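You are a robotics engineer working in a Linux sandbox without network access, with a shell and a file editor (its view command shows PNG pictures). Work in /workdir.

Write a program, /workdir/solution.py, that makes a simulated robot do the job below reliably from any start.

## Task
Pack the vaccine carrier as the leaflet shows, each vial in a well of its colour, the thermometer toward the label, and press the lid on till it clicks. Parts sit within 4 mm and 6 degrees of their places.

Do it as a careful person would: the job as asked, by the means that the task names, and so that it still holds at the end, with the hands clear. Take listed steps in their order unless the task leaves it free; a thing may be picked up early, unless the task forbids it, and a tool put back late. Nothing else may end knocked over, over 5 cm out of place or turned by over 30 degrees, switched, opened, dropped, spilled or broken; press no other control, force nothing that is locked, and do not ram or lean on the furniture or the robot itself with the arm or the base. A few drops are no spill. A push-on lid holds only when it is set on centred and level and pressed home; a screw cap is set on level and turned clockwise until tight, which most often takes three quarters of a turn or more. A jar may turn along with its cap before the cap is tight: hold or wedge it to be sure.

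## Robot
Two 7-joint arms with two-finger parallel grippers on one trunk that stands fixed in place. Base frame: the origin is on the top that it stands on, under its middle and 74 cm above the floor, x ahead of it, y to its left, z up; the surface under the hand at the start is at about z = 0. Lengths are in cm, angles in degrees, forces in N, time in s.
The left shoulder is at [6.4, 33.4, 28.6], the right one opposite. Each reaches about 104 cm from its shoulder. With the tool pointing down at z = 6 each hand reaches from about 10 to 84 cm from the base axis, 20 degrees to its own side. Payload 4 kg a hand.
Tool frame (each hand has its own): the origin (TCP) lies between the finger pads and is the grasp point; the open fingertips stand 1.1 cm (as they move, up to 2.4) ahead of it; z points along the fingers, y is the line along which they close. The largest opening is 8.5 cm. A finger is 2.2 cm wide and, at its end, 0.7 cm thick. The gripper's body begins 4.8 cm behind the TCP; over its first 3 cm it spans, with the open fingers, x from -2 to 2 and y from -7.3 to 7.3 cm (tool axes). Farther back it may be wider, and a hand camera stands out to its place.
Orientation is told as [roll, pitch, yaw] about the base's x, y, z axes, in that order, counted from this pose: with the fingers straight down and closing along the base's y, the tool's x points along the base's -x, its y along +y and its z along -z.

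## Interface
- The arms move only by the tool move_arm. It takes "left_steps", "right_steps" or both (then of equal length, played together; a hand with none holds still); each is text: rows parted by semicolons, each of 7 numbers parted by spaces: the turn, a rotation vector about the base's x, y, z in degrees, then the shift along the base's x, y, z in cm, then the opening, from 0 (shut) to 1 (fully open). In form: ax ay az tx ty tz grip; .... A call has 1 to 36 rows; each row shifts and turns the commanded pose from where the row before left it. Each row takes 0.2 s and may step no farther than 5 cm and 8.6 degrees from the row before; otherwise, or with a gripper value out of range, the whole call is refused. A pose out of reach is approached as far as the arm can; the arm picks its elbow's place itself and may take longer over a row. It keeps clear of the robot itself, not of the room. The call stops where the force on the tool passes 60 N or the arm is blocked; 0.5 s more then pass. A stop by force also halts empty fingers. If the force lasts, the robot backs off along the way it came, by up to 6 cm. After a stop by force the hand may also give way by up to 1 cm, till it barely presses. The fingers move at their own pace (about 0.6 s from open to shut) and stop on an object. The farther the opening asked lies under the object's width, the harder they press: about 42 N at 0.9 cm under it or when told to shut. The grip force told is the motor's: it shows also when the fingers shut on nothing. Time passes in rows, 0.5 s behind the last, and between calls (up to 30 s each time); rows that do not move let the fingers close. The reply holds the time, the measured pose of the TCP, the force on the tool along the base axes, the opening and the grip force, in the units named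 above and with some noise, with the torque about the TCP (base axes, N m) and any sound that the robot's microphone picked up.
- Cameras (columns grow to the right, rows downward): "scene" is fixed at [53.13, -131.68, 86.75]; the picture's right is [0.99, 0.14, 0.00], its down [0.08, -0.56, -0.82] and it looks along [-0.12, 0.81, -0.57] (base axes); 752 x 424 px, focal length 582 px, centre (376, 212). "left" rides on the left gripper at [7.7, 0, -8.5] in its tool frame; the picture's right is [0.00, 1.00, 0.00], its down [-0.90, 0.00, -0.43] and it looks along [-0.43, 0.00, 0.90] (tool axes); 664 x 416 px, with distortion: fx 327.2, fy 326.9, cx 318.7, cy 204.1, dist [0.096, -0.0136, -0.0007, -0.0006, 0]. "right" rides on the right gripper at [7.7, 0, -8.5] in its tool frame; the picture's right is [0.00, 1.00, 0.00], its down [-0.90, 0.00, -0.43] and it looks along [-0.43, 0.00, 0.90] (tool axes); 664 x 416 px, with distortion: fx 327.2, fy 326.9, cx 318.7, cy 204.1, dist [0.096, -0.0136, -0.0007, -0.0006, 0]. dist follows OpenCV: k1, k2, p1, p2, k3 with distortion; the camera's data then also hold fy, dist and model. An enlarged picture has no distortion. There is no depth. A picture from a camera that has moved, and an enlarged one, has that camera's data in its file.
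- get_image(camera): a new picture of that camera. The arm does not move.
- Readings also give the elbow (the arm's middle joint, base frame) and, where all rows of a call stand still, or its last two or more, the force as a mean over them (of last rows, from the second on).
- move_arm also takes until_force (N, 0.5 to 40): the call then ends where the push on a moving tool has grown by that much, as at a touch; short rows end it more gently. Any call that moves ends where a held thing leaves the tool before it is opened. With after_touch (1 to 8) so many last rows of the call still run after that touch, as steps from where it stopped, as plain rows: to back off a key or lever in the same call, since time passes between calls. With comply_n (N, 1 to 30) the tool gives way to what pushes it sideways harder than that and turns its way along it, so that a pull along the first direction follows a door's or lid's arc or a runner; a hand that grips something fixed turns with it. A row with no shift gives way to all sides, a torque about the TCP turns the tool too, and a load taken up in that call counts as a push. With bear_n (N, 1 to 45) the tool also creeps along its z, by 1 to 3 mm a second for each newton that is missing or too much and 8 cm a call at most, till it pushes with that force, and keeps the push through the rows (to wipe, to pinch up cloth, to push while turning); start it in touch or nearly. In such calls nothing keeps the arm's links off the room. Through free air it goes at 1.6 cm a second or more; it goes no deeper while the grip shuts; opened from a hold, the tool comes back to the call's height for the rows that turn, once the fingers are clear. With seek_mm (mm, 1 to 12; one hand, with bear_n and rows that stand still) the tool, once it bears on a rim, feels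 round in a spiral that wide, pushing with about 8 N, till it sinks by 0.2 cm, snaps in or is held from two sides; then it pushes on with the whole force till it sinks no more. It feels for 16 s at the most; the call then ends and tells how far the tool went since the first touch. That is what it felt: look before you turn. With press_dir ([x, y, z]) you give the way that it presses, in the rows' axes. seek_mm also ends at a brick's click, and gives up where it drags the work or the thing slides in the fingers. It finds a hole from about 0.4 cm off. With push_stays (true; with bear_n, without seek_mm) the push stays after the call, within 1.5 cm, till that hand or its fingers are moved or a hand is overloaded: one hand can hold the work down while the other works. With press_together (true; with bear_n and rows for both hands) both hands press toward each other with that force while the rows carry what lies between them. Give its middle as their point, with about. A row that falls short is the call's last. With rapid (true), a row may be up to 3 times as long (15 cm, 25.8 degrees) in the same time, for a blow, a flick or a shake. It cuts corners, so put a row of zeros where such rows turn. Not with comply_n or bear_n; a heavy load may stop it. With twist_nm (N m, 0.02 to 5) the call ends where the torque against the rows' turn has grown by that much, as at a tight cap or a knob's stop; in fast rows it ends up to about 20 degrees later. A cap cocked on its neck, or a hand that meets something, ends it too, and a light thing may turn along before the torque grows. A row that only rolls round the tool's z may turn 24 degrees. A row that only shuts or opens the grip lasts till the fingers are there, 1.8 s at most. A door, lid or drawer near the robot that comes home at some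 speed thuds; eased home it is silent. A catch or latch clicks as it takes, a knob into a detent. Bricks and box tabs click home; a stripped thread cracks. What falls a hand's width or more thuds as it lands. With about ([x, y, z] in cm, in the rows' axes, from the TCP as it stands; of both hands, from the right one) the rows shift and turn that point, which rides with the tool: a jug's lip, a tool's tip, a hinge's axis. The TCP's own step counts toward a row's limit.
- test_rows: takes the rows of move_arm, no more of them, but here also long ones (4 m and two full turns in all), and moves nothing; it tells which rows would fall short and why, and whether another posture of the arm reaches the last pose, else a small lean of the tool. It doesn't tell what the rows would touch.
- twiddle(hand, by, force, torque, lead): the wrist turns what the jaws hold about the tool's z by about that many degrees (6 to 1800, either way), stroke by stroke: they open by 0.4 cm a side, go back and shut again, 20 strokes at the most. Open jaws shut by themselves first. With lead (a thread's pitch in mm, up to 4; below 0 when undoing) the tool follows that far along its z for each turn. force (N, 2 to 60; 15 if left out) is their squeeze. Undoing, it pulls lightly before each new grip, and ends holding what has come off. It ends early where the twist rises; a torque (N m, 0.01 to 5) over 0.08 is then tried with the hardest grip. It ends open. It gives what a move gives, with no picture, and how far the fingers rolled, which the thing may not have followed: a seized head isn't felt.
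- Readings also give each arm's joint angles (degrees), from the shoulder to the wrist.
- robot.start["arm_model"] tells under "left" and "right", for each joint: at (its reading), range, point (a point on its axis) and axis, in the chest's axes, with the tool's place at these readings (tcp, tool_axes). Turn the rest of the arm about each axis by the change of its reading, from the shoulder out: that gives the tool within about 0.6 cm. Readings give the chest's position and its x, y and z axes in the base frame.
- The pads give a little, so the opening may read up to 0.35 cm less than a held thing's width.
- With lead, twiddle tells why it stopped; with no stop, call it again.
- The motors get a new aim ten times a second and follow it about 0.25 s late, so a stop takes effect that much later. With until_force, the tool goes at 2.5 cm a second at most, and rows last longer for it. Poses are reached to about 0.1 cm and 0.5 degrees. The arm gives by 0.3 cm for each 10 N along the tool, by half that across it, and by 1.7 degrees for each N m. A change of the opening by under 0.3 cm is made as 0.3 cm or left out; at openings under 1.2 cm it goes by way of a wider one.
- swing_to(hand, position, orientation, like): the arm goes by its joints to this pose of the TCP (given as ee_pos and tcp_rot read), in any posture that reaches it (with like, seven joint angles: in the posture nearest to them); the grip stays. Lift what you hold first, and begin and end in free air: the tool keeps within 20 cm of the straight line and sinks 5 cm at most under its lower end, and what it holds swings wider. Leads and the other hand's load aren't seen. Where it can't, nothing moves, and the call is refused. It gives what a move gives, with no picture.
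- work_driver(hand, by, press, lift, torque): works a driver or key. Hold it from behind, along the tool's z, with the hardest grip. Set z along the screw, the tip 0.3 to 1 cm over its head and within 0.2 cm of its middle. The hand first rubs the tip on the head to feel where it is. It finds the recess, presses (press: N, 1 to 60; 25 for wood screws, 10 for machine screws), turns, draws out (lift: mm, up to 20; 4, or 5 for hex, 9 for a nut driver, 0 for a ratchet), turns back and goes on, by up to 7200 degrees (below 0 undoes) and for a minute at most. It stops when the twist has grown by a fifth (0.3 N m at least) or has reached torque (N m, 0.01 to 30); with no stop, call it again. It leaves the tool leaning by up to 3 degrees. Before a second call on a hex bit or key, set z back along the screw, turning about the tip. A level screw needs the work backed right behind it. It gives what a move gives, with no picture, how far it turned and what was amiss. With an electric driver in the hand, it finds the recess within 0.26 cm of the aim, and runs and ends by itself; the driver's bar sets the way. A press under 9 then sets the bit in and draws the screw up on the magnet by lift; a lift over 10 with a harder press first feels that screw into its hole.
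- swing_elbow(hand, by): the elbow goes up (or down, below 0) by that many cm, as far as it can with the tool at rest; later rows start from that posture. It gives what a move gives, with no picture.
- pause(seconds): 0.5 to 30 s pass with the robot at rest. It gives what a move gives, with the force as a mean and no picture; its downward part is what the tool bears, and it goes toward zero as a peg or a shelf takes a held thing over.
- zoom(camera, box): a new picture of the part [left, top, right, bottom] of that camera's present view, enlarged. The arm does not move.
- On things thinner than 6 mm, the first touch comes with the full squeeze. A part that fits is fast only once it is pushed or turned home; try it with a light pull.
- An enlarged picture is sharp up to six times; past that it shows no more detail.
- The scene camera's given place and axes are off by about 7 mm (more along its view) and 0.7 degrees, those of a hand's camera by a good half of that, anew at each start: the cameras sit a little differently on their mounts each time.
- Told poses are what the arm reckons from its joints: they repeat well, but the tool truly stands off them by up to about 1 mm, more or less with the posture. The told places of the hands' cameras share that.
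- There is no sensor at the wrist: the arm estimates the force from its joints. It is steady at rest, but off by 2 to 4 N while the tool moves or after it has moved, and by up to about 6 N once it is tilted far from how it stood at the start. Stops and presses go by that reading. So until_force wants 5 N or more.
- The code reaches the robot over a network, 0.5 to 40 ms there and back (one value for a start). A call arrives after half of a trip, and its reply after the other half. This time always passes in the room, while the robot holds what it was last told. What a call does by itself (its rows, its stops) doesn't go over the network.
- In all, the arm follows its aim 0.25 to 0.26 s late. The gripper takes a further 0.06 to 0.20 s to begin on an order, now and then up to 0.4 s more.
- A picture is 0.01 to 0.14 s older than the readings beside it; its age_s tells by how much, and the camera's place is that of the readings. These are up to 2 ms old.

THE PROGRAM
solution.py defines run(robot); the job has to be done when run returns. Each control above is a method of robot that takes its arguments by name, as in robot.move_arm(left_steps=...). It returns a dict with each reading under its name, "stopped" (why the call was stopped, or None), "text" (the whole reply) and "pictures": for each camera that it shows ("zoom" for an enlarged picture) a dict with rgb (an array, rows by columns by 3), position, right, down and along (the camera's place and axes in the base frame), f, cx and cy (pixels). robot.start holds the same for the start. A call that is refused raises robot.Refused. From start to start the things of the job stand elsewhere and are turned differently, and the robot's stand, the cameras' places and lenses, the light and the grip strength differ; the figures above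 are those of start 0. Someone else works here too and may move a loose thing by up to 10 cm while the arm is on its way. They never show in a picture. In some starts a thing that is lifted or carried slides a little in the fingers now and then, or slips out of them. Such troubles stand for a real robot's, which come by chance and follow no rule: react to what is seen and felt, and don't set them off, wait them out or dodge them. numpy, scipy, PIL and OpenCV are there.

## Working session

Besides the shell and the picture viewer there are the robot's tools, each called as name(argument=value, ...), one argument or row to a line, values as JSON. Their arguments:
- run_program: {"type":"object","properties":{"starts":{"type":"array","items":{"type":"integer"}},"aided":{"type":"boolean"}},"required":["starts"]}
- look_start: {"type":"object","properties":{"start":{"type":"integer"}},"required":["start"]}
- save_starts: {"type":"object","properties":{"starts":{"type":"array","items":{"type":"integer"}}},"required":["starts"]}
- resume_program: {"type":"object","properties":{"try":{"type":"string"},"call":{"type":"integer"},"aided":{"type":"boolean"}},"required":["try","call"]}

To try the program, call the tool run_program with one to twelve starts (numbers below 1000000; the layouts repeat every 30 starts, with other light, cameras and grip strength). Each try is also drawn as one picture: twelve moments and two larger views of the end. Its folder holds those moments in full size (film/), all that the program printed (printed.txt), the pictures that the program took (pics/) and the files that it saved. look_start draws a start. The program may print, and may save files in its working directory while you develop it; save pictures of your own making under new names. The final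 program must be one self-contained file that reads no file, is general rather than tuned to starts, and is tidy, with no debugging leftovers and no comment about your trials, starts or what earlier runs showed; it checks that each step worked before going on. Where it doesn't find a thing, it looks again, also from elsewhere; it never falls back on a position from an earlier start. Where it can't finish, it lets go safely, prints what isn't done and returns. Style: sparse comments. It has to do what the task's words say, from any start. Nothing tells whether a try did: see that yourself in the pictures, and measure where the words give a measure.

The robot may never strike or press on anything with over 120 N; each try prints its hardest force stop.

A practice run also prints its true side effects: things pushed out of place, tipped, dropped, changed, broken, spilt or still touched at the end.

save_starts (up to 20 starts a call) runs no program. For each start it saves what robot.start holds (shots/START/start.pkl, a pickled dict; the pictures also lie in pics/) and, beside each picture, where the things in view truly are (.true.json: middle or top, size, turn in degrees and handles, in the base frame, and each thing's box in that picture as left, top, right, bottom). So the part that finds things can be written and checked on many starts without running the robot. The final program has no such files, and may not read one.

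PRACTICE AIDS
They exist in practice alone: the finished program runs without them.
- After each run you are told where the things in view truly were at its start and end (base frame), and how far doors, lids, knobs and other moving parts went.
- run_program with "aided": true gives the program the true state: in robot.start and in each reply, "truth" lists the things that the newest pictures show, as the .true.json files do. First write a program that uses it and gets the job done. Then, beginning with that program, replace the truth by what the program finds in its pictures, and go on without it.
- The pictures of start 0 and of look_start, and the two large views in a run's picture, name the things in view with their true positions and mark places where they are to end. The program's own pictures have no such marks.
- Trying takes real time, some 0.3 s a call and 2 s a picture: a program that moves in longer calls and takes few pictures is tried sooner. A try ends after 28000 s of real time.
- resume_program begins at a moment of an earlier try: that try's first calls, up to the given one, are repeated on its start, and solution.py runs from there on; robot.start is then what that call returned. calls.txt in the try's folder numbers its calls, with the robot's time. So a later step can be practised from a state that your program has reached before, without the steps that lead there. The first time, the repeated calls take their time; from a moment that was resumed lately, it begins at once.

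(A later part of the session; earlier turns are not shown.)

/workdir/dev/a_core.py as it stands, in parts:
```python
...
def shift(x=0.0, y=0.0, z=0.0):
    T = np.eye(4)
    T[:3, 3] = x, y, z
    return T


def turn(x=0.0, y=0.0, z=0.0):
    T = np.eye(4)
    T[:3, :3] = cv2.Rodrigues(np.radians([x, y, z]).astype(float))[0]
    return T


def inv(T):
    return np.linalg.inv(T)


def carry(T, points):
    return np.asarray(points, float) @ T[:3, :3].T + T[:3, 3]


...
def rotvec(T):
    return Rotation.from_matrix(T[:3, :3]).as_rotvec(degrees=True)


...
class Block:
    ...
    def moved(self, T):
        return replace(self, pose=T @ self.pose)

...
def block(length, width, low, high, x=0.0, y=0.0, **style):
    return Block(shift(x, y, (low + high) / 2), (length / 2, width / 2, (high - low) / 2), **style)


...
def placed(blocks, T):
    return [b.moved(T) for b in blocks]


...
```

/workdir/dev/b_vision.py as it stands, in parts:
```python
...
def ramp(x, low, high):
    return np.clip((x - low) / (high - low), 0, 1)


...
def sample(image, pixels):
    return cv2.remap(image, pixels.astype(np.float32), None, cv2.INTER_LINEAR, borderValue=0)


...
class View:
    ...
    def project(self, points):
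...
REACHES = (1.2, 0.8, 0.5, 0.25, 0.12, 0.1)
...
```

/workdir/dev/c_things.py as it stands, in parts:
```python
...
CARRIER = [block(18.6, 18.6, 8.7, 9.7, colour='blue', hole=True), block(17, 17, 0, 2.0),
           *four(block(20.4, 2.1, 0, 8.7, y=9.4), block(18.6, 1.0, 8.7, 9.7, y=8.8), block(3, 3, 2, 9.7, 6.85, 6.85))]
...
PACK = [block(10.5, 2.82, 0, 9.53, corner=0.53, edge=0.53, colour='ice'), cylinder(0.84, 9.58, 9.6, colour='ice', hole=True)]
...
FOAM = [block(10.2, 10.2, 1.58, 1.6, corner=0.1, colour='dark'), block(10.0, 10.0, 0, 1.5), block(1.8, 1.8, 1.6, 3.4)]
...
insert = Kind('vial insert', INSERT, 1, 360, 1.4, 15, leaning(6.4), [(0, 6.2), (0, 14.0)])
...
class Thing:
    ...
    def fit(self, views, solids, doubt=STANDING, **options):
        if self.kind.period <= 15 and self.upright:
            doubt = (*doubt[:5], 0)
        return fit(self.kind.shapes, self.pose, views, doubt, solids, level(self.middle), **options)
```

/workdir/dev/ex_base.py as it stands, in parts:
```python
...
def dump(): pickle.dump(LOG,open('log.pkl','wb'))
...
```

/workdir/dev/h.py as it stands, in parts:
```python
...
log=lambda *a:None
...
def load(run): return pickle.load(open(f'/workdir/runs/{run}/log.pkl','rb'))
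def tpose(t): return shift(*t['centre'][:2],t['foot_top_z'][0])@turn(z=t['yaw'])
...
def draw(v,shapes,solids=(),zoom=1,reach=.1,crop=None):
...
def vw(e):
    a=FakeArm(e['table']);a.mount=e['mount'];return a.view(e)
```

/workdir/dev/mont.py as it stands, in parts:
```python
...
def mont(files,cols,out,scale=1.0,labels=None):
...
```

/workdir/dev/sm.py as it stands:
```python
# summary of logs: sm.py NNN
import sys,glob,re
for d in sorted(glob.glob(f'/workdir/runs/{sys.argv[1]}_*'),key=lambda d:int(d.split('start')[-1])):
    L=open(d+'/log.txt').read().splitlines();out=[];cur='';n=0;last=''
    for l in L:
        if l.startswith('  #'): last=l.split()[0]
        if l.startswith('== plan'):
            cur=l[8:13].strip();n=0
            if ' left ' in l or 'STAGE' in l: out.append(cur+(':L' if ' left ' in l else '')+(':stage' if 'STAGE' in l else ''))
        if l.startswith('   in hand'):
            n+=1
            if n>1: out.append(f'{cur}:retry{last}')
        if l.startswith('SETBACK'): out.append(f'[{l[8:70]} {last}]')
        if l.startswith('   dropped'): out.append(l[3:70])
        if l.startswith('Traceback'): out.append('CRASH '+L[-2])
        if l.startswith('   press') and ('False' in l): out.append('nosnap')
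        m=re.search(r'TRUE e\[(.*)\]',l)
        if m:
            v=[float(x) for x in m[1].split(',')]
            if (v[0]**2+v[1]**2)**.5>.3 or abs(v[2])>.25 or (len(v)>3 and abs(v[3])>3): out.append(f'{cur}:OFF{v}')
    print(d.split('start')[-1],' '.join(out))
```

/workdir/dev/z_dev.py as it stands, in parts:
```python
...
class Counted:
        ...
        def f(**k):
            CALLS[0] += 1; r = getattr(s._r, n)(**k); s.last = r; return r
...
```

```bash
cd /workdir/dev; python3 sm.py 046 | cut -c1-520; for s in 39 41 42 36; do echo == $s; sed -n '/== plan foam/,$p' ../runs/046_start$s/log.txt | grep -v '^  #\|found\|snapshot\|way\|stock\|passed' | head -24 | cut -c1-200; done
```

```text
30 [the ice pack is not where it was #14] dropped at [53.35, -27.28, 18.2] 0.0 19.3 [the ice pack slipped out of the fingers #31] dilue:stage
32 [the foam pad is not where it was #24] [the foam pad does not sit in its place #82] [the foam pad does not sit in its place #104] [the foam pad is not where it was #122] foam:OFF[0.19, -0.26, 0.0, 0.0] [the foam pad does not sit in its place #147] foam:OFF[0.15, -0.27, 0.0, 0.1]
34 dropped at [50.0, -23.58, 18.09] 0.0 26.5 [the ice pack slipped out of the fingers #30] foam:OFF[0.54, -0.44, 0.1, -0.1] [the foam pad does not sit in its place #83] foam:OFF[0.54, -0.44, 0.1, -0.0] dropped at [31.56, -18.02, 20.56] 1.12 0.0 [the foam pad slipped out of the fingers #102] foam:OFF[-1.11, 1.31, 1.2, 0.9] [the fingers did not close on the foam pad #121] foam:OFF[-1.01, 1.0, 1.3, 0.9] [the foam pad is not where it was #139] foam:OFF[-1.02, 1.01, 1.3, 0.8] [the right arm was stopped: stopped in row 9
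35 [the foam pad is not where it was #19] dropped at [47.52, 2.08, 18.41] 0.0 26.0 [the ice pack slipped out of the fingers #40] dropped at [26.95, -15.93, 15.92] 0.0 25.7 [the ice pack slipped out of the fingers #73] [no ice pack is to be seen #97] [no ice pack is to be seen #117] [no ice pack is to be seen #137] [no ice pack is to be seen #157] [no ice pack is to be seen #177] [no ice pack is to be seen #197] [no ice pack is to be seen #217] [no ice pack is to be seen #241] [no ice pack is to be seen #261] [no ic
36 ice p:OFF[-0.3, 0.04, -0.04, 0.1] foam:L [the foam pad does not sit in its place #76] foam:OFF[-0.32, 0.21, 0.0, 0.2] [the foam pad does not sit in its place #98]
39 ice p:OFF[-9.59, 0.05, -0.04, 89.8] dilue:L [the foam pad does not sit in its place #76] lid [:retry#106
41 ice p:OFF[-9.58, -0.1, -0.04, 89.8] foam:OFF[0.35, -0.26, 0.0, -0.2] [the foam pad does not sit in its place #71] foam:OFF[0.3, -0.29, 0.0, -0.3]
42 [the foam pad does not sit in its place #71] foam:OFF[-0.11, -0.28, 0.0, -1.1]
48 lid [:L
50 vacci:L [the foam pad is not where it was #69] [the foam pad does not sit in its place #91] [the foam pad does not sit in its place #113] foam:OFF[-0.23, 0.23, 0.0, 0.0]
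52 vacci:L
53 
== 39
== plan foam pad [38.13, -37.88, 0.14] right 5.68 0 lean 12 0.0 tilt 0.0 
   sight 0.32 0.5 0.94 [103.0] e[-0.01,0.11,0.14,0.2]
   sight 0.09 0.08 0.79 [117.0] e[-0.03,0.02,0.14,0.1]
   grip 1.44 9.0
   gripped [0.02, 0.1, 0.01] 0.69 [101.0] e[-0.1,0.09,0.14,-0.0]
   in hand [0.01, -0.05, -0.77] [-0.01, 0.0, 0.21] 0.62 [102.0] w 1.37 e[-0.01,0.07,-0.16,-0.0]
   carrier [-0.02, 0.08] 0.06 0.65 [275.0]
   lower 6 0.2 [0.03, -0.04] [0.4, 1.5, 1.3] w 1.37
   carrier [-0.01, -0.06] -0.04 0.88 [405.0, 285.0, 248.0, 262.0, 283.0]
   audit foam pad [-0.04, 0.01, 0.23] [4.71, -1.43, 0.98] 0.61 [81.0, 23.0, 29.0, 40.0, 22.0] TRUE e[-0.08,0.08,0.0,-0.1]
SETBACK the foam pad does not sit in its place
   carrier [0.04, 0.01] 0.07 0.57 [324.0, 189.0, 13.0, 16.0, 110.0, 71.0, 207.0]
   carrier [-0.03, -0.01] -0.09 0.59 [417.0, 271.0, 248.0, 247.0, 272.0]
   audit foam pad [0.15, 0.0, 0.19] [4.13, 1.52, -1.41] 0.63 [90.0, 29.0, 31.0, 36.0, 19.0] TRUE e[-0.07,0.07,0.0,-0.1]
== plan foam pad [31.53, -18.13, 9.89] right 6.26 0 lean 12 0.0 tilt 4.4 
   sight 0.18 1.01 0.75 [112.0] e[-0.09,0.02,0.18,-0.5]
   sight 0.06 0.03 0.58 [117.0] e[-0.08,-0.04,0.18,-0.5]
   grip 1.51 10.9
   in hand [-0.15, -0.14, -0.31] [-0.02, -5.1, 0.36] 0.79 [101.0] w 1.4 e[-0.08,-0.0,-0.14,-0.7]
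   carrier [-0.02, 0.03] -0.0 0.76 [324.0]
   lower 6 0.2 [0.01, -0.01] [-0.5, 1.2, 1.8] w 1.4
   carrier [0.04, -0.01] 0.01 0.91 [408.0, 289.0, 273.0, 265.0, 288.0]
   audit foam pad [-0.19, -0.0, 0.02] [-0.25, 1.71, -0.88] 0.67 [81.0, 16.0, 40.0, 43.0, 36.0] TRUE e[0.15,-0.13,0.0,-0.1]
== plan lid [37.23, 14.93, 0.1] right 6.31 0 lean 0.0 0.0 tilt 0.0 
== 41
== plan foam pad [30.29, -45.72, 0.06] right 5.12 0 lean 12 0.0 tilt 0.0 
   sight 0.04 0.28 0.91 [99.0] e[-0.05,-0.13,0.06,-0.3]
   sight 0.17 0.15 0.8 [75.0] e[0.11,-0.06,0.06,-0.2]
   grip 1.44 9.2
   gripped [-0.05, -0.05, -0.01] 0.61 [61.0] e[0.17,-0.01,0.06,-0.2]
   in hand [0.04, -0.04, -0.1] [-0.0, -0.3, 0.1] 0.64 [61.0] w 1.36 e[0.19,-0.1,-0.03,-0.0]
   carrier [0.03, 0.11] 0.01 0.71 [280.0]
   lower 6 0.26 [-0.03, 0.02] [0.2, 1.4, -0.7] w 1.36
   carrier [-0.0, -0.01] -0.01 0.92 [397.0, 287.0, 268.0, 291.0, 270.0]
   audit foam pad [-0.45, 0.11, 0.44] [4.29, -0.03, -0.27] 0.58 [69.0, 20.0, 34.0, 30.0, 29.0] TRUE e[0.35,-0.26,0.0,-0.2]
SETBACK the foam pad does not sit in its place
   carrier [0.03, -0.06] 0.17 0.48 [322.0, 165.0, 14.0, 17.0, 138.0, 73.0, 41.0]
   carrier [-0.04, 0.0] -0.22 0.58 [397.0, 271.0, 250.0, 251.0, 233.0]
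   audit foam pad [-0.45, 0.06, 0.43] [5.1, 0.09, -0.25] 0.58 [66.0, 23.0, 34.0, 32.0, 27.0] TRUE e[0.3,-0.29,0.0,-0.3]
== plan foam pad [31.23, -17.73, 10.13] right 6.24 0 lean 12 0.0 tilt 5.1 
   sight 0.06 2.4 0.53 [75.0] e[-0.04,0.01,0.42,1.9]
   sight 0.07 2.32 0.44 [108.0] e[-0.1,0.07,0.42,-0.5]
   grip 1.44 8.3
   in hand [0.14, -0.49, -0.13] [-0.44, -0.48, 0.36] 0.74 [62.0] w 1.4 e[-0.31,-0.25,0.24,0.3]
   carrier [0.02, 0.04] 0.1 0.71 [284.0]
   lower 6 0.29 [-0.06, 0.01] [-1.0, 0.1, -0.1] w 1.36
   carrier [-0.02, -0.01] -0.04 0.84 [376.0, 279.0, 251.0, 198.0, 279.0]
   audit foam pad [0.23, 0.27, 0.14] [-0.2, -0.51, 0.08] 0.76 [80.0, 45.0, 45.0, 23.0, 44.0] TRUE e[-0.27,0.03,0.0,-0.2]
== plan lid [41.28, 10.03, 0.12] right 6.3 0 lean 0.0 0.0 tilt 0.0 
== 42
== plan foam pad [40.28, -41.38, 0.04] right 5.84 0 lean 12 0.0 tilt 0.0 
   sight 0.16 0.04 0.77 [92.0] e[0.13,-0.22,0.04,0.3]
   sight 0.13 0.05 0.9 [117.0] e[0.1,-0.1,0.04,0.3]
   grip 1.53 8.2
   gripped [0.1, -0.09, 0.02] 0.56 [100.0] e[-0.02,-0.04,0.04,0.3]
   in hand [-0.0, 0.09, -0.27] [0.01, -0.05, -0.33] 0.74 [99.0] w 1.41 e[0.04,-0.01,-0.27,-0.4]
   carrier [-0.03, 0.07] -0.05 0.75 [314.0]
   lower 6 0.17 [-0.0, 0.05] [0.4, 1.5, 1.9] w 1.41
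   carrier [0.04, 0.01] -0.02 0.83 [383.0, 281.0, 228.0, 216.0, 269.0]
   audit foam pad [0.09, 0.1, 0.63] [4.9, 7.63, -2.47] 0.53 [80.0, 22.0, 23.0, 24.0, 16.0] TRUE e[0.18,0.02,0.0,-0.1]
SETBACK the foam pad does not sit in its place
   carrier [-0.03, -0.0] 0.04 0.57 [305.0, 151.0, 7.0, 16.0, 120.0, 72.0, 218.0]
   carrier [0.02, -0.01] -0.07 0.53 [361.0, 267.0, 232.0, 182.0, 264.0]
   audit foam pad [0.14, -0.07, 0.41] [8.66, 2.37, -2.07] 0.58 [75.0, 21.0, 26.0, 28.0, 23.0] TRUE e[0.16,0.01,0.0,-0.2]
== plan foam pad [31.61, -18.23, 10.11] right 5.93 0 lean 12 0.0 tilt 8.98 
   sight 0.44 2.19 0.62 [105.0] e[0.26,0.04,0.39,0.1]
   sight 0.28 0.73 0.57 [115.0] e[0.03,-0.11,0.39,-0.6]
   grip 1.56 10.5
   in hand [0.04, -0.29, -1.6] [-0.04, -1.3, 0.85] 0.59 [103.0] w 1.44 e[-0.06,-0.12,-1.13,-0.1]
   carrier [-0.03, 0.02] -0.04 0.8 [340.0]
   lower 6 0.23 [0.05, -0.07] [0.5, 1.4, 0.1] w 1.44
   carrier [0.05, 0.0] 0.06 0.8 [379.0, 268.0, 212.0, 197.0, 268.0]
   audit foam pad [0.05, 0.18, -0.08] [1.19, 1.03, 0.67] 0.64 [86.0, 20.0, 28.0, 44.0, 21.0] TRUE e[-0.11,-0.28,0.0,-1.1]
== plan lid [44.07, 12.69, 0.13] right 5.44 0 lean 0.0 0.0 tilt 0.0 
== 36
== plan foam pad [26.78, -31.35, 0.07] left 3.08 0 lean 12 0.0 tilt 0.0 
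   sight 0.08 0.23 0.75 [102.0] e[0.05,-0.01,0.07,0.3]
   sight 0.07 0.0 0.91 [117.0] e[-0.03,-0.0,0.07,0.3]
   grip 1.4 6.3
   gripped [0.0, 0.09, 0.0] 0.72 [99.0] e[0.02,0.03,0.07,0.2]
   in hand [0.08, 0.05, -0.1] [0.01, -0.26, -0.0] 0.9 [99.0] w 1.36 e[-0.03,-0.14,-0.03,0.3]
   carrier [0.07, -0.03] -0.05 0.67 [287.0]
   lower 6 0.15 [0.05, 0.07] [1.3, 0.2, -1.5] w 1.36
   carrier [-0.06, 0.01] 0.05 0.9 [398.0, 278.0, 282.0, 266.0, 288.0]
   audit foam pad [0.44, 0.31, 0.36] [-1.64, -0.16, -0.08] 0.57 [64.0, 16.0, 34.0, 44.0, 28.0] TRUE e[-0.26,0.14,0.0,0.2]
SETBACK the foam pad does not sit in its place
   carrier [-0.1, 0.05] -0.01 0.57 [299.0, 89.0, 0.0, 18.0, 196.0, 160.0, 275.0]
   carrier [0.0, -0.05] -0.05 0.58 [401.0, 255.0, 230.0, 251.0, 253.0]
   audit foam pad [0.37, 0.08, 0.19] [1.09, 0.49, -0.32] 0.6 [67.0, 22.0, 39.0, 41.0, 17.0] TRUE e[-0.32,0.21,0.0,0.2]
== plan foam pad [31.7, -11.1, 9.89] right 6.35 0 lean 12 0.0 tilt 1.2 
   sight 0.13 0.27 0.52 [106.0] e[-0.13,0.04,0.19,0.1]
   sight 0.03 0.04 0.58 [116.0] e[-0.15,0.01,0.19,0.1]
   grip 1.45 7.9
   gripped [-0.02, -0.01, -0.0] 0.51 [59.0] e[-0.04,0.09,0.19,0.2]
   in hand [-0.03, -0.01, 0.06] [-0.0, 0.04, 0.03] 0.65 [98.0] w 1.36 e[-0.09,0.14,0.22,0.1]
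   carrier [-0.07, 0.05] 0.12 0.68 [275.0]
   lower 6 0.17 [-0.01, -0.04] [2.2, 1.0, -1.1] w 1.36
   carrier [0.03, -0.03] -0.02 0.88 [379.0, 273.0, 255.0, 258.0, 277.0]
   audit foam pad [-0.11, 0.02, 0.39] [6.77, -0.02, 0.21] 0.48 [63.0, 15.0, 27.0, 26.0, 18.0] TRUE e[-0.24,0.16,0.0,0.2]
```

```bash
cd /workdir/dev; for s in 34 32 50; do echo == $s; sed -n '/== plan foam/,$p' ../runs/046_start$s/log.txt | grep -v 'found\|snapshot\|way\|stock\|passed\|views_from\|   carrier' | head -34 | cut -c1-170; done
```

```text
== 34
== plan foam pad [42.13, -38.06, -0.06] right 5.9 0 lean 12 0.0 tilt 0.0 
  #75 sight cpu 83.41 call 374 [18.0, 19.0, 25.0]
   sight 0.08 0.29 0.96 [101.0] e[0.06,-0.04,-0.06,-0.4]
  #76 sight cpu 83.5 call 376 [13.0, 34.0, 20.0]
   sight 0.22 0.11 0.71 [73.0] e[0.21,0.11,-0.06,-0.5]
   grip 1.48 11.2
  #77 gripped_pose cpu 83.6 call 382 [13.0, 38.0, 20.0]
   gripped [0.01, -0.01, 0.0] 0.76 [62.0] e[0.31,0.08,-0.06,0.0]
  #78 align cpu 83.72 call 388 [-9.0, 16.0, -33.0]
   in hand [0.07, 0.04, -0.17] [0.01, -0.51, -0.22] 0.83 [63.0] w 1.37 e[0.1,-0.28,-0.18,-0.3]
   lower 6 0.25 [-0.04, 0.11] [-0.4, -0.2, 0.3] w 1.37
   audit foam pad [-0.93, 0.01, -0.04] [-0.42, 6.52, 0.14] 0.71 [98.0, 29.0, 39.0, 35.0, 23.0] TRUE e[0.54,-0.44,0.1,-0.1]
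SETBACK the foam pad does not sit in its place
  #84 work cpu 85.81 call 407 [4.0, -18.0, -31.0]
   audit foam pad [-0.92, -0.02, -0.02] [0.02, 6.95, 0.25] 0.72 [102.0, 28.0, 39.0, 36.0, 22.0] TRUE e[0.54,-0.44,0.1,-0.0]
== plan foam pad [30.87, -17.4, 9.68] right 6.28 0 lean 12 0.0 tilt 6.95 
  #101 sight cpu 109.26 call 447 [-10.0, 11.0, -28.0]
   sight 0.08 0.18 0.72 [64.0] e[0.1,0.07,0.06,0.4]
  #102 sight cpu 109.34 call 449 [-9.0, 18.0, -27.0]
   sight 0.06 0.25 0.8 [71.0] e[0.13,0.02,0.06,0.1]
   grip 1.81 20.1
   dropped at [31.56, -18.02, 20.56] 1.12 0.0
SETBACK the foam pad slipped out of the fingers
  #103 work cpu 109.46 call 457 [-8.0, 14.0, -26.0]
   audit foam pad [0.24, -0.07, -0.18] [-0.43, -21.06, -0.02] 0.33 [25.0, 9.0, 18.0, 19.0, 19.0] TRUE e[-1.11,1.31,1.2,0.9]
== plan foam pad [32.3, -18.94, 10.06] right 6.14 0 lean 12 0.0 tilt 18.79 
  #120 sight cpu 144.9 call 499 [11.0, 3.0, -28.0]
   sight 0.09 0.08 0.58 [153.0] e[-0.23,0.42,1.47,0.3]
  #121 sight cpu 144.99 call 501 [13.0, 10.0, -27.0]
   sight 0.16 0.82 0.61 [125.0] e[-0.13,0.29,1.47,1.1]
   grip 1.23 0.0
SETBACK the fingers did not close on the foam pad
  #122 work cpu 145.09 call 508 [15.0, 15.0, -26.0]
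   audit foam pad [0.36, -0.04, -0.2] [4.92, -18.44, 1.39] 0.52 [56.0, 13.0, 7.0, 1.0, 15.0] TRUE e[-1.01,1.0,1.3,0.9]
== 32
== plan foam pad [42.05, -34.3, 0.05] right 6.07 0 lean 12 0.0 tilt 0.0 
  #74 sight cpu 101.2 call 358 [17.0, 17.0, 15.0]
   sight 0.04 0.29 0.98 [95.0] e[0.09,-0.0,0.05,0.3]
  #75 sight cpu 101.27 call 360 [14.0, 33.0, 12.0]
   sight 0.06 0.01 0.76 [114.0] e[0.04,0.03,0.05,0.3]
   grip 1.48 10.4
  #76 gripped_pose cpu 101.37 call 369 [14.0, 37.0, 12.0]
   gripped [-0.05, 0.04, -0.01] 0.64 [98.0] e[0.04,0.1,0.05,0.0]
  #77 align cpu 101.5 call 374 [-15.0, 18.0, -41.0]
   in hand [0.01, -0.05, -0.1] [-0.01, 0.03, 0.23] 0.81 [96.0] w 1.35 e[0.09,-0.04,-0.07,0.3]
   lower 6 0.19 [-0.09, -0.05] [-0.6, -0.6, -1.3] w 1.35
   audit foam pad [0.15, 0.26, 0.63] [5.59, 1.92, -1.22] 0.46 [87.0, 2.0, 26.0, 27.0, 6.0] TRUE e[0.08,-0.15,0.0,0.1]
SETBACK the foam pad does not sit in its place
  #83 work cpu 104.06 call 393 [-3.0, -20.0, -34.0]
   audit foam pad [-0.34, 0.28, 0.37] [-0.0, -0.07, -0.08] 0.55 [50.0, 21.0, 24.0, 45.0, 37.0] TRUE e[0.08,-0.15,0.0,-0.0]
== plan foam pad [31.44, -17.61, 10.07] right 6.35 0 lean 12 0.0 tilt 0.07 
  #96 sight cpu 116.92 call 424 [-4.0, 8.0, -26.0]
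   sight 0.36 0.11 0.52 [105.0] e[0.34,0.09,0.37,-0.2]
  #97 sight cpu 117.01 call 426 [-2.0, 14.0, -25.0]
   sight 0.23 0.3 0.6 [114.0] e[0.19,-0.08,0.37,0.1]
   grip 1.48 11.2
  #98 gripped_pose cpu 117.13 call 434 [-1.0, 19.0, -25.0]
   gripped [0.01, 0.09, 0.0] 0.42 [99.0] e[0.15,-0.0,0.37,-0.8]
  #99 align cpu 117.24 call 440 [-3.0, 15.0, -26.0]
   in hand [-0.09, -0.08, -0.58] [-0.01, 0.11, 0.59] 0.7 [100.0] w 1.35 e[0.08,-0.04,-0.17,-0.6]
   lower 6 0.22 [0.03, 0.05] [-1.0, -0.6, -0.5] w 1.35
   audit foam pad [0.21, 0.07, 0.3] [5.98, 0.8, -0.16] 0.53 [72.0, 26.0, 22.0, 28.0, 20.0] TRUE e[-0.11,-0.15,0.0,-0.9]
SETBACK the foam pad does not sit in its place
  #105 work cpu 119.54 call 459 [11.0, -17.0, -27.0]
   audit foam pad [0.19, 0.07, 0.32] [7.33, 1.26, -0.66] 0.58 [74.0, 31.0, 22.0, 32.0, 26.0] TRUE e[-0.13,-0.18,0.0,-0.9]
== plan foam pad [31.66, -18.17, 10.02] right 6.13 0 lean 12 0.0 tilt 7.44 
  #122 sight cpu 141.86 call 499 [-8.0, 3.0, -21.0]
   sight 2.38 1.01 0.36 [110.0] e[1.54,1.31,0.31,-0.5]
SETBACK the foam pad is not where it was
== 50
== plan foam pad [37.57, -39.27, 0.05] right 6.08 0 lean 12 0.0 tilt 0.0 
  #68 sight cpu 55.24 call 351 [10.0, 12.0, 14.0]
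   sight 0.05 0.19 0.95 [98.0] e[0.03,-0.15,0.05,0.2]
  #69 sight cpu 55.32 call 353 [7.0, 29.0, 12.0]
   sight 0.0 0.0 0.01 [76.0] e[5.33,6.35,0.05,-6.8]
SETBACK the foam pad is not where it was
  #70 work cpu 55.41 call 354 [7.0, 29.0, 12.0]
== plan foam pad [32.24, -45.71, 0.09] right 5.65 0 lean 12 0.0 tilt 0.0 
  #83 sight cpu 68.95 call 384 [-4.0, 6.0, 10.0]
   sight 0.01 0.2 0.98 [98.0] e[0.03,-0.1,0.09,-0.7]
  #84 sight cpu 69.04 call 386 [-5.0, 25.0, 12.0]
   sight 0.11 0.29 0.79 [75.0] e[0.06,-0.0,0.09,-0.4]
   grip 1.45 11.3
  #85 gripped_pose cpu 69.15 call 395 [-4.0, 31.0, 12.0]
   gripped [-0.04, 0.04, -0.01] 0.36 [61.0] e[0.05,0.06,0.09,-1.3]
  #86 align cpu 69.29 call 400 [-5.0, 16.0, -28.0]
   in hand [0.06, -0.05, -0.12] [-0.01, -0.48, 0.24] 0.7 [61.0] w 1.36 e[0.16,-0.2,-0.05,-1.7]
   lower 6 0.26 [-0.02, -0.09] [-0.7, -0.1, 2.0] w 1.36
   audit foam pad [-0.14, 0.03, 0.3] [-1.16, 6.22, 0.09] 0.56 [73.0, 12.0, 23.0, 36.0, 27.0] TRUE e[0.2,-0.16,0.0,-1.0]
SETBACK the foam pad does not sit in its place
  #92 work cpu 71.59 call 419 [8.0, -18.0, -29.0]
   audit foam pad [-0.35, 0.15, 0.51] [0.6, 3.59, 1.52] 0.5 [54.0, 14.0, 11.0, 37.0, 40.0] TRUE e[0.18,-0.18,0.0,-0.9]
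== plan foam pad [31.34, -17.74, 10.21] right 6.35 0 lean 12 0.0 tilt 3.64 
  #105 sight cpu 83.91 call 450 [-7.0, 10.0, -26.0]
   sight 0.07 0.61 0.64 [66.0] e[0.14,0.02,0.51,-0.0]
  #106 sight cpu 84.0 call 452 [-5.0, 15.0, -26.0]
   sight 0.02 0.58 0.6 [73.0] e[0.16,0.03,0.51,-0.6]
   grip 1.45 12.4
  #107 gripped_pose cpu 84.09 call 458 [-5.0, 20.0, -25.0]
   gripped [-0.01, 0.01, -0.0] 0.3 [61.0] e[0.09,-0.07,0.51,-3.2]
  #108 align cpu 84.2 call 465 [-4.0, 15.0, -26.0]
   in hand [0.0, -0.06, -0.84] [-0.01, -0.02, 0.2] 0.55 [64.0] w 1.36 e[0.04,-0.06,-0.36,-0.9]
   lower 6 0.25 [-0.07, 0.04] [0.3, 1.0, 2.5] w 1.32
   audit foam pad [0.52, 0.08, 0.25] [2.91, 1.57, -1.02] 0.56 [51.0, 28.0, 32.0, 28.0, 17.0] TRUE e[-0.19,0.23,0.0,0.1]
```

```bash
cd /workdir/dev; cat mont.py; cat > t34.py <<'E'
from h import *
import sys
L=load(sys.argv[1]);ims=[]
for i in map(int,sys.argv[2:]):
    e=L[i];v=vw(e);t=[t for t in e['truth'] if 'foam' in t['name']]
    im=v.raw[...,::-1].copy()
    ims.append(im)
cv2.imwrite('m1.png',np.vstack([np.hstack(ims[k:k+2]) for k in range(0,len(ims),2)]))
print(t)
E
python3 t34.py 046_start34 75 76 77 78 79 80
```

```text
import sys,cv2,numpy as np
def mont(files,cols,out,scale=1.0,labels=None):
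    ims=[cv2.imread(f) if isinstance(f,str) else f for f in files]
    ims=[cv2.resize(i,None,fx=scale,fy=scale,interpolation=cv2.INTER_AREA if scale<1 else cv2.INTER_CUBIC) if scale!=1 else i.copy() for i in ims]
    h=max(i.shape[0] for i in ims); w=max(i.shape[1] for i in ims)
    rows=(len(ims)+cols-1)//cols
    M=np.zeros((rows*h,cols*w,3),np.uint8)
    for k,i in enumerate(ims):
        if labels: cv2.putText(i,str(labels[k]),(5,18),cv2.FONT_HERSHEY_SIMPLEX,0.6,(0,255,255),2)
        M[k//cols*h:k//cols*h+i.shape[0],k%cols*w:k%cols*w+i.shape[1]]=i
    cv2.imwrite(out,M)
if __name__=='__main__':
    mont(sys.argv[4:],int(sys.argv[2]),sys.argv[1],float(sys.argv[3]),[f[-22:] for f in sys.argv[4:]])
[{'name': 'foam pad', 'centre': [31.0, -17.6, 11.3], 'size': [10.2, 10.2, 3.4], 'yaw': 135.0, 'tilt': 8, 'foot_top_z': [8.9, 13.8]}]
```

View /workdir/dev/m1.png

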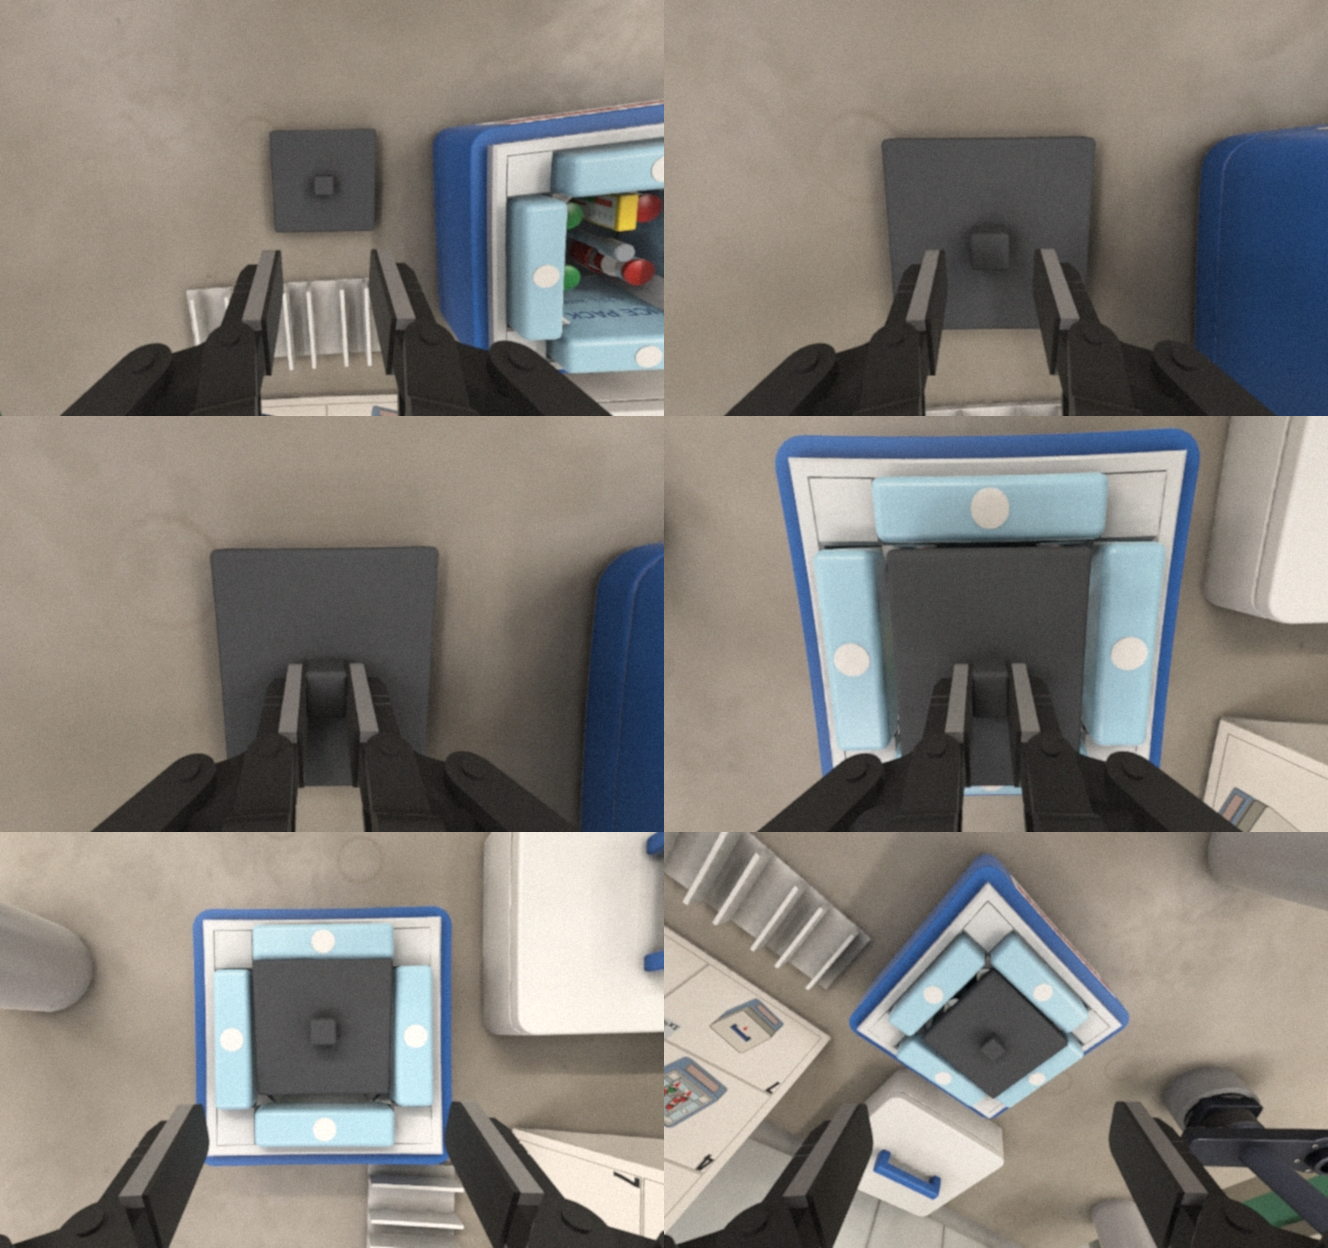

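```bash
cd /workdir/dev; cat > t35.py <<'E'
from h import *
import sys
L=load(sys.argv[1]);ims=[]
for i in map(int,sys.argv[2:]):
    e=L[i];v=vw(e);t=[t for t in e['truth'] if 'foam' in t['name']][0]
    T=shift(*t['centre'][:2],9.7)@turn(z=t['yaw'])
    others=[s for u in e['truth'] if u['name']=='ice pack' for s in placed(PACK,tpose(u))]
    v.raw=(255*(v.raw/255.)**.6).astype(np.uint8)
    ims.append(draw(v,placed(FOAM,T),others,zoom=4,reach=.4,crop=440))
mont(ims,3,'m1.png')
E
grep -n 'views_from\|audit foam' ../runs/046_start42/log.txt | sed -n '/#6[4-9]\|#7[01]/p' | cut -c1-60 | tail -8; python3 t35.py 046_start42 66 67 68 69 70
```

```text
207:  #67 views_from cpu 72.54 call 349 [-19.0, 17.0, -31.0]
208:  #68 views_from cpu 72.63 call 352 [-10.0, -6.0, -12.0]
209:  #69 views_from cpu 72.7 call 354 [2.0, 17.0, -25.0]
210:  #70 views_from cpu 72.76 call 356 [13.0, 16.0, -45.0]
211:  #71 views_from cpu 72.83 call 358 [4.0, -18.0, -31.0]
```

View /workdir/dev/m1.png

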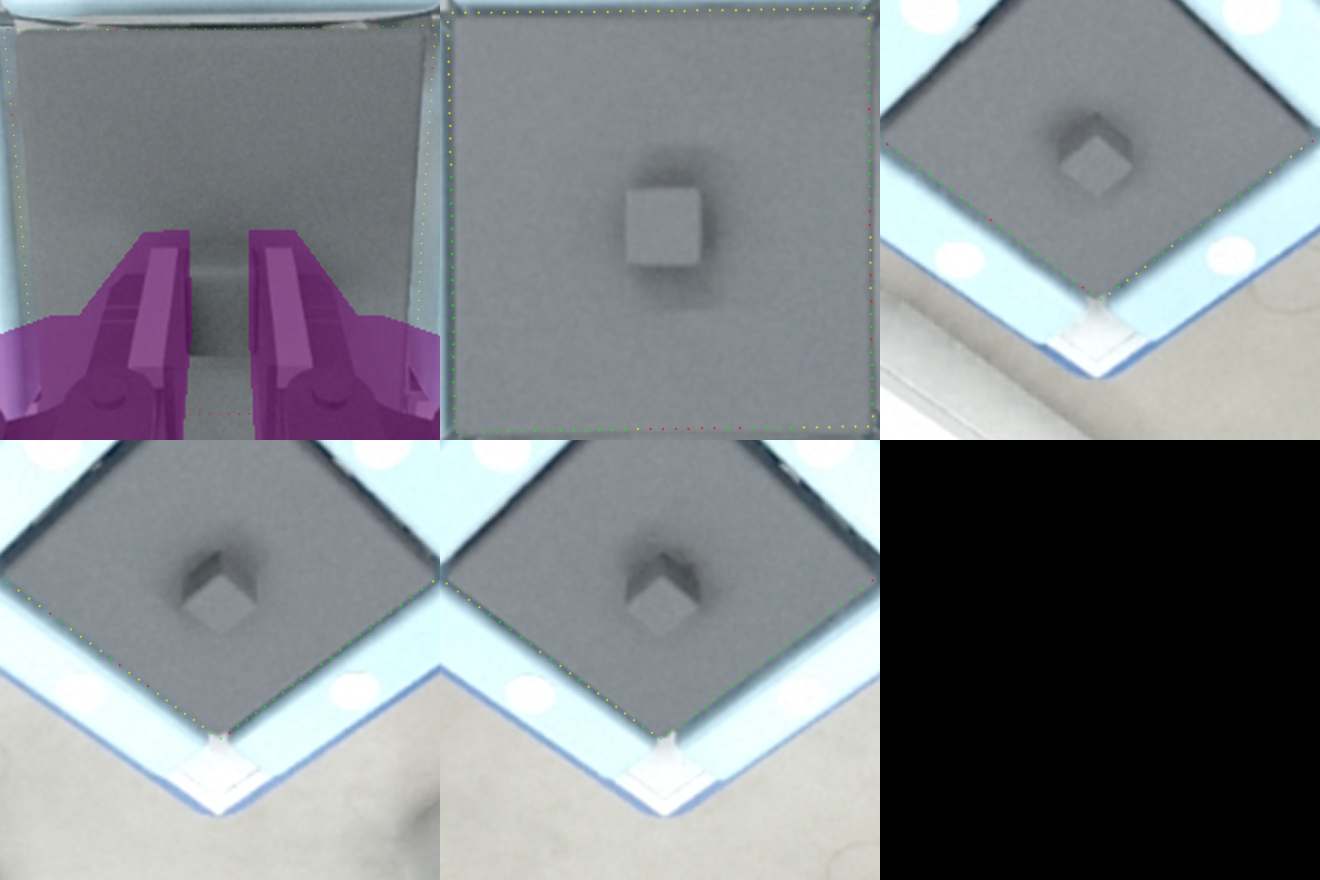

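```bash
cd /workdir/dev; cat > t36.py <<'E'
# dataset of foam audits
from h import *
import glob,re
D=[]
for d in sorted(glob.glob('/workdir/runs/04[46]_*')):
    if not os.path.exists(d+'/log.pkl'): continue
    lines=open(d+'/log.txt').read().splitlines();L=None;last=-1
    for l in lines:
        if l.startswith('  #'): last=int(l.split()[0][1:])
        if l.startswith('   audit foam'):
            L=L or load(d.split('/')[-1]);es=L[last-4:last+1]
            t=[t for t in es[0]['truth'] if 'foam' in t['name']]
            if t and len(re.findall(r'\[(.*?)\]',l)[2].split(','))==5: D.append((d.split('start')[-1],last,es))
pickle.dump(D,open('foam.pkl','wb'));print(len(D))
E
python3 t36.py; cat > t37.py <<'E'
from h import *
D=pickle.load(open('foam.pkl','rb'))
def likeness(self, shape, pixels, inner):
    if shape.colour not in('dark','tab'): return sample(self.paint[shape.colour], pixels)
    if shape.colour=='tab':
        tone=np.median(sample(self.rgb,self.project(carry(shape.pose,[[x,y,0] for x in(-.3,0,.3) for y in(-.3,0,.3)]))[None])[0],axis=0).sum()
        return ramp(np.log(sample(self.rgb,pixels).sum(2)/tone+1e-6),-.16,0)
    tone = sample(self.rgb, inner[None])[0]
    tone = (tone + np.median(tone, axis=0)) / 2
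    off = np.abs(np.log((sample(self.rgb, pixels) + 5) / (tone[:, None] + 5))).max(2)
    return np.exp(-(off / 0.2) ** 2) * ramp(sample(self.paint['dark'], inner[None]).T, 0.1, 0.5)
View.likeness=likeness
TAB=[block(1.8,1.8,3.38,3.4,colour='tab')]
for name,last,es in D:
    vs=[vw(e) for e in es];tr=es[0]['truth'];f=[t for t in tr if 'foam' in t['name']][0];c=[t for t in tr if t['name']=='vaccine carrier'][0]
    C=tpose(c);packs=[s.moved(inv(C)) for u in tr if u['name']=='ice pack' for s in placed(PACK,tpose(u))]
    C2=fit(CARRIER+packs,C,vs,(1,1,0,0,0,5),placed(FOAM,C@shift(z=9.7)),reaches=REACHES[1:]).pose
    P=C2@shift(z=9.7)
    b=fit(TAB,P,vs,(1,1,1,0,0,6),frame=P@shift(z=3.4),reaches=REACHES[1:])
    print(name,last,'true',(inv(C)@shift(*f['centre']))[:3,3].round(2),f.get('tilt',0),'tab',(inv(P)@b.pose)[:3,3].round(2),round(rotvec(inv(P)@b.pose)[2],1),round(b.support,2),b.agreed)
E
python3 t37.py
```

```text
43
15 100 true [ 0.   0.  11.4] 0 tab [ 0.07 -0.05 -0.03] -0.2 0.79 [21 14 12 11 15]
30 97 true [ 0.   -0.28 11.4 ] 0 tab [ 0.   -0.24 -0.  ] 2.5 0.84 [23 15 15 15 14]
32 82 true [-0.14  0.   11.4 ] 0 tab [-0.06  0.    0.05] 0.4 0.77 [22 15 12 11 12]
32 95 true [-0.14  0.   11.4 ] 0 tab [-0.06 -0.04  0.01] -0.1 0.72 [18 14  9 13 13]
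32 104 true [ 0.    0.14 11.4 ] 0 tab [0.02 0.1  0.05] 0.1 0.77 [19 14 12 14 13]
32 117 true [ 0.    0.14 11.4 ] 0 tab [0.03 0.09 0.04] 2.0 0.83 [20 15 13 15 14]
32 135 true [ 0.    0.14 11.4 ] 0 tab [ 0.02  0.05 -0.06] -0.9 0.75 [23 10 11 14 12]
32 147 true [-0.28  0.   11.4 ] 0 tab [-0.24  0.08  0.06] -0.6 0.69 [16 15 12 11 10]
32 160 true [-0.28  0.   11.4 ] 0 tab [-0.26  0.07  0.09] -1.3 0.72 [16 14  9 13 15]
34 83 true [-0.64 -0.07 11.3 ] 8 tab [-0.44 -0.05 -0.13] 0.5 0.72 [18 15 15 11  8]
34 96 true [-0.64 -0.07 11.3 ] 8 tab [-0.38 -0.04 -0.02] 1.3 0.72 [20 12 13 12 10]
34 115 true [ 1.77 -0.07 10.2 ] 160 tab [-0.26 -1.09  0.95] 1.3 0.09 [0 4 5 0 0]
34 134 true [ 1.48  0.07 10.1 ] 160 tab [-0.7  -0.04  0.5 ] -0.2 0.1 [0 5 5 0 0]
34 152 true [ 1.48  0.07 10.1 ] 160 tab [-0.25 -0.    0.14] -0.0 0.0 [0 0 0 0 0]
34 171 true [ 1.56  0.   10.1 ] 160 tab [-0.59  0.47  0.65] -1.0 0.12 [0 6 6 0 0]
34 190 true [ 1.56  0.   10.  ] 159 tab [-0.92 -0.74  0.04] -0.5 0.12 [0 5 6 0 0]
34 209 true [ 1.56  0.   10.1 ] 159 tab [-0.14  0.1   1.39] 0.3 0.12 [1 4 6 0 1]
34 227 true [ 1.56  0.   10.1 ] 159 tab [-0.24  0.29 -0.03] 0.3 0.02 [0 0 2 0 0]
34 245 true [ 1.56  0.   10.1 ] 159 tab [-0.27  0.13  0.47] -1.2 0.02 [0 1 1 0 0]
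34 264 true [ 1.56  0.   10.  ] 159 tab [-0.3  -0.18  0.07] -0.1 0.01 [0 1 0 0 0]
34 283 true [ 1.56  0.   10.  ] 159 tab [-0.38 -0.    0.21] 0.1 0.02 [0 0 1 0 1]
34 301 true [ 1.56  0.   10.  ] 159 tab [-0.36 -0.08  1.01] 1.3 0.11 [0 4 6 1 0]
36 76 true [ 0.21  0.07 11.4 ] 0 tab [ 0.2  -0.01 -0.07] -1.3 0.81 [22 12 15 15 11]
36 89 true [ 0.21  0.07 11.4 ] 0 tab [0.22 0.01 0.02] -0.1 0.83 [23 15 12 14 12]
36 98 true [ 0.07  0.07 11.4 ] 0 tab [ 0.04  0.07 -0.02] 0.7 0.76 [18 15 13 12 12]
36 111 true [ 0.07  0.07 11.4 ] 0 tab [0.03 0.06 0.02] 1.1 0.83 [19 16 14 14 13]
39 76 true [ 0.07 -0.07 11.4 ] 0 tab [ 0.07 -0.07 -0.14] 0.2 0.86 [22 15 15 12 16]
39 89 true [ 0.07 -0.07 11.4 ] 0 tab [ 0.06 -0.04 -0.12] 0.4 0.89 [22 15 15 15 16]
39 101 true [-0.21 -0.07 11.4 ] 0 tab [-0.23 -0.06 -0.08] -0.9 0.93 [23 16 16 16 16]
41 71 true [-0.35 -0.07 11.4 ] 0 tab [-0.32 -0.06  0.01] -1.9 0.85 [22 17 10 14 16]
41 84 true [-0.35 -0.07 11.4 ] 0 tab [-0.31 -0.04 -0.  ] -0.9 0.81 [19 16 11 14 15]
41 96 true [ 0.28  0.14 11.4 ] 0 tab [0.25 0.16 0.02] -0.9 0.8 [18 16 13 11 16]
42 71 true [ 0.   -0.14 11.4 ] 0 tab [ 0.   -0.08 -0.07] -1.6 0.86 [22 16 12 14 15]
42 84 true [ 0.   -0.14 11.4 ] 0 tab [ 0.02 -0.12 -0.08] 0.2 0.78 [19 15 14 13 12]
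42 96 true [ 0.    0.28 11.4 ] 0 tab [ 0.    0.28 -0.08] -0.1 0.88 [20 15 16 15 15]
48 71 true [ 0.   0.1 11.4] 0 tab [ 0.    0.1  -0.02] -0.7 0.85 [22 13 12 16 16]
50 91 true [-0.21 -0.07 11.4 ] 0 tab [-0.17 -0.05  0.02] -0.0 0.86 [21 16 14 12 16]
50 104 true [-0.21 -0.07 11.4 ] 0 tab [-0.21 -0.01  0.07] 0.2 0.87 [18 16 15 15 16]
50 113 true [ 0.35 -0.07 11.4 ] 0 tab [ 0.37 -0.    0.01] -0.4 0.83 [17 15 14 15 15]
50 126 true [ 0.35 -0.07 11.4 ] 0 tab [ 0.36 -0.02 -0.03] -0.0 0.79 [18 14 12 14 15]
50 135 true [ 0.    0.14 11.4 ] 0 tab [0.01 0.17 0.  ] -1.2 0.82 [21 13 15 11 15]
52 87 true [ 0.   0.  11.4] 0 tab [-0.04 -0.05  0.01] -0.8 0.87 [23 16 14 12 16]
53 71 true [-0.07  0.21 11.4 ] 0 tab [-0.02  0.16 -0.04] -0.1 0.82 [22 16 11 13 14]
```

```bash
cd /workdir/dev; grep -n 'found ice\|passed over ice\|SETBACK\|stock\|dropped' ../runs/046_start35/log.txt | cut -c1-130 | sed -n 12,40p; awk -F'\t' 'NR>=449 && NR<=459' ../runs/046_start34/calls.txt | cut -c1-330; python3 - <<'E'
import sys;sys.path.insert(0,'/workdir/dev')
from h import *
A=load('046_start34');B=load('046_start35')
ims=[cv2.imdecode(e['png'],1)[...,::-1] for e in (A[102],A[103],A[111],A[112],B[39],B[40])]
mont(ims,2,'/workdir/dev/m1.png',.9)
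E
```

```text
91:stock [('lid', 41.9, 20.0, 4.8, 0), ('ice ', 61.8, -42.8, 4.8, 0), ('ice ', 47.4, 2.0, 4.9, 0), ('ice ', 59.0, -24.3, 5.2, 0), 
117:   dropped at [47.52, 2.08, 18.41] 0.0 26.0
118:SETBACK the ice pack slipped out of the fingers
132:   found ice pack [61.67, -42.83, 5.09] 0.0 0.89 5
145:   found ice pack [61.68, -42.84, 5.07] 0.0 0.85 6
164:   found ice pack [61.73, -42.83, 4.92] 0.0 0.9 12
183:   found ice pack [61.73, -42.83, 4.92] 0.0 0.9 12
191:stock [('lid', 41.9, 20.0, 4.7, 0), ('ice ', 61.7, -42.8, 4.9, 0), ('vial', 20.1, 2.9, 3.6, 0), ('foam', 47.3, -32.6, 1.8, 0),
205:   dropped at [26.95, -15.93, 15.92] 0.0 25.7
206:SETBACK the ice pack slipped out of the fingers
269:stock [('lid', 42.1, 19.9, 4.7, 0), ('vial', 20.1, 3.0, 3.6, 0), ('foam', 47.4, -32.5, 1.8, 0), ('ther', 11.8, 6.8, 3.4, 0), (
271:SETBACK no ice pack is to be seen
322:stock [('lid', 42.1, 19.9, 4.8, 0), ('vial', 20.2, 2.9, 3.7, 0), ('foam', 47.3, -32.6, 1.8, 0), ('ther', 11.8, 6.8, 3.4, 0), (
324:SETBACK no ice pack is to be seen
374:stock [('lid', 42.1, 19.9, 4.8, 0), ('vial', 20.2, 2.9, 3.7, 0), ('foam', 47.4, -32.6, 1.8, 0), ('ther', 11.8, 6.8, 3.4, 0), (
376:SETBACK no ice pack is to be seen
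429:stock [('lid', 42.1, 19.9, 4.8, 0), ('vial', 20.2, 2.9, 3.7, 0), ('foam', 47.4, -32.6, 1.8, 0), ('ther', 11.9, 6.8, 3.3, 0), (
431:SETBACK no ice pack is to be seen
445:   passed over ice pack [48.28, 1.48, 4.48] 0.0 0.35 3
483:stock [('lid', 42.1, 19.9, 4.8, 0), ('vial', 20.2, 2.9, 3.6, 0), ('foam', 47.3, -32.6, 1.7, 0), ('ther', 11.9, 6.8, 3.4, 0), (
485:SETBACK no ice pack is to be seen
536:stock [('lid', 42.0, 20.1, 4.7, 0), ('vial', 20.2, 2.9, 3.7, 0), ('foam', 47.3, -32.5, 1.8, 0), ('ther', 11.9, 6.8, 3.3, 0), (
538:SETBACK no ice pack is to be seen
588:stock [('lid', 42.0, 19.9, 4.8, 0), ('vial', 20.2, 2.9, 3.7, 0), ('foam', 47.4, -32.6, 1.8, 0), ('ther', 11.7, 6.8, 3.2, 0), (
590:SETBACK no ice pack is to be seen
659:stock [('lid', 42.0, 20.2, 4.6, 0), ('vial', 20.2, 3.0, 3.8, 0), ('foam', 47.3, -32.6, 1.8, 0), ('ther', 11.9, 6.8, 3.5, 0), (
661:SETBACK no ice pack is to be seen
712:stock [('lid', 42.1, 20.0, 4.6, 0), ('vial', 20.2, 2.9, 3.7, 0), ('foam', 47.3, -32.6, 1.8, 0), ('ther', 11.8, 6.8, 3.3, 0), (
714:SETBACK no ice pack is to be seen
449 784.5 s get_image
450 785.3 s move_arm
451 786.1 s move_arm
452 786.8 s move_arm
453 788.9 s move_arm
454 789.6 s move_arm
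455 790.7 s move_arm
456 792.0 s move_arm
457 792.0 s get_image
458 793.4 s move_arm
459 794.5 s move_arm
```

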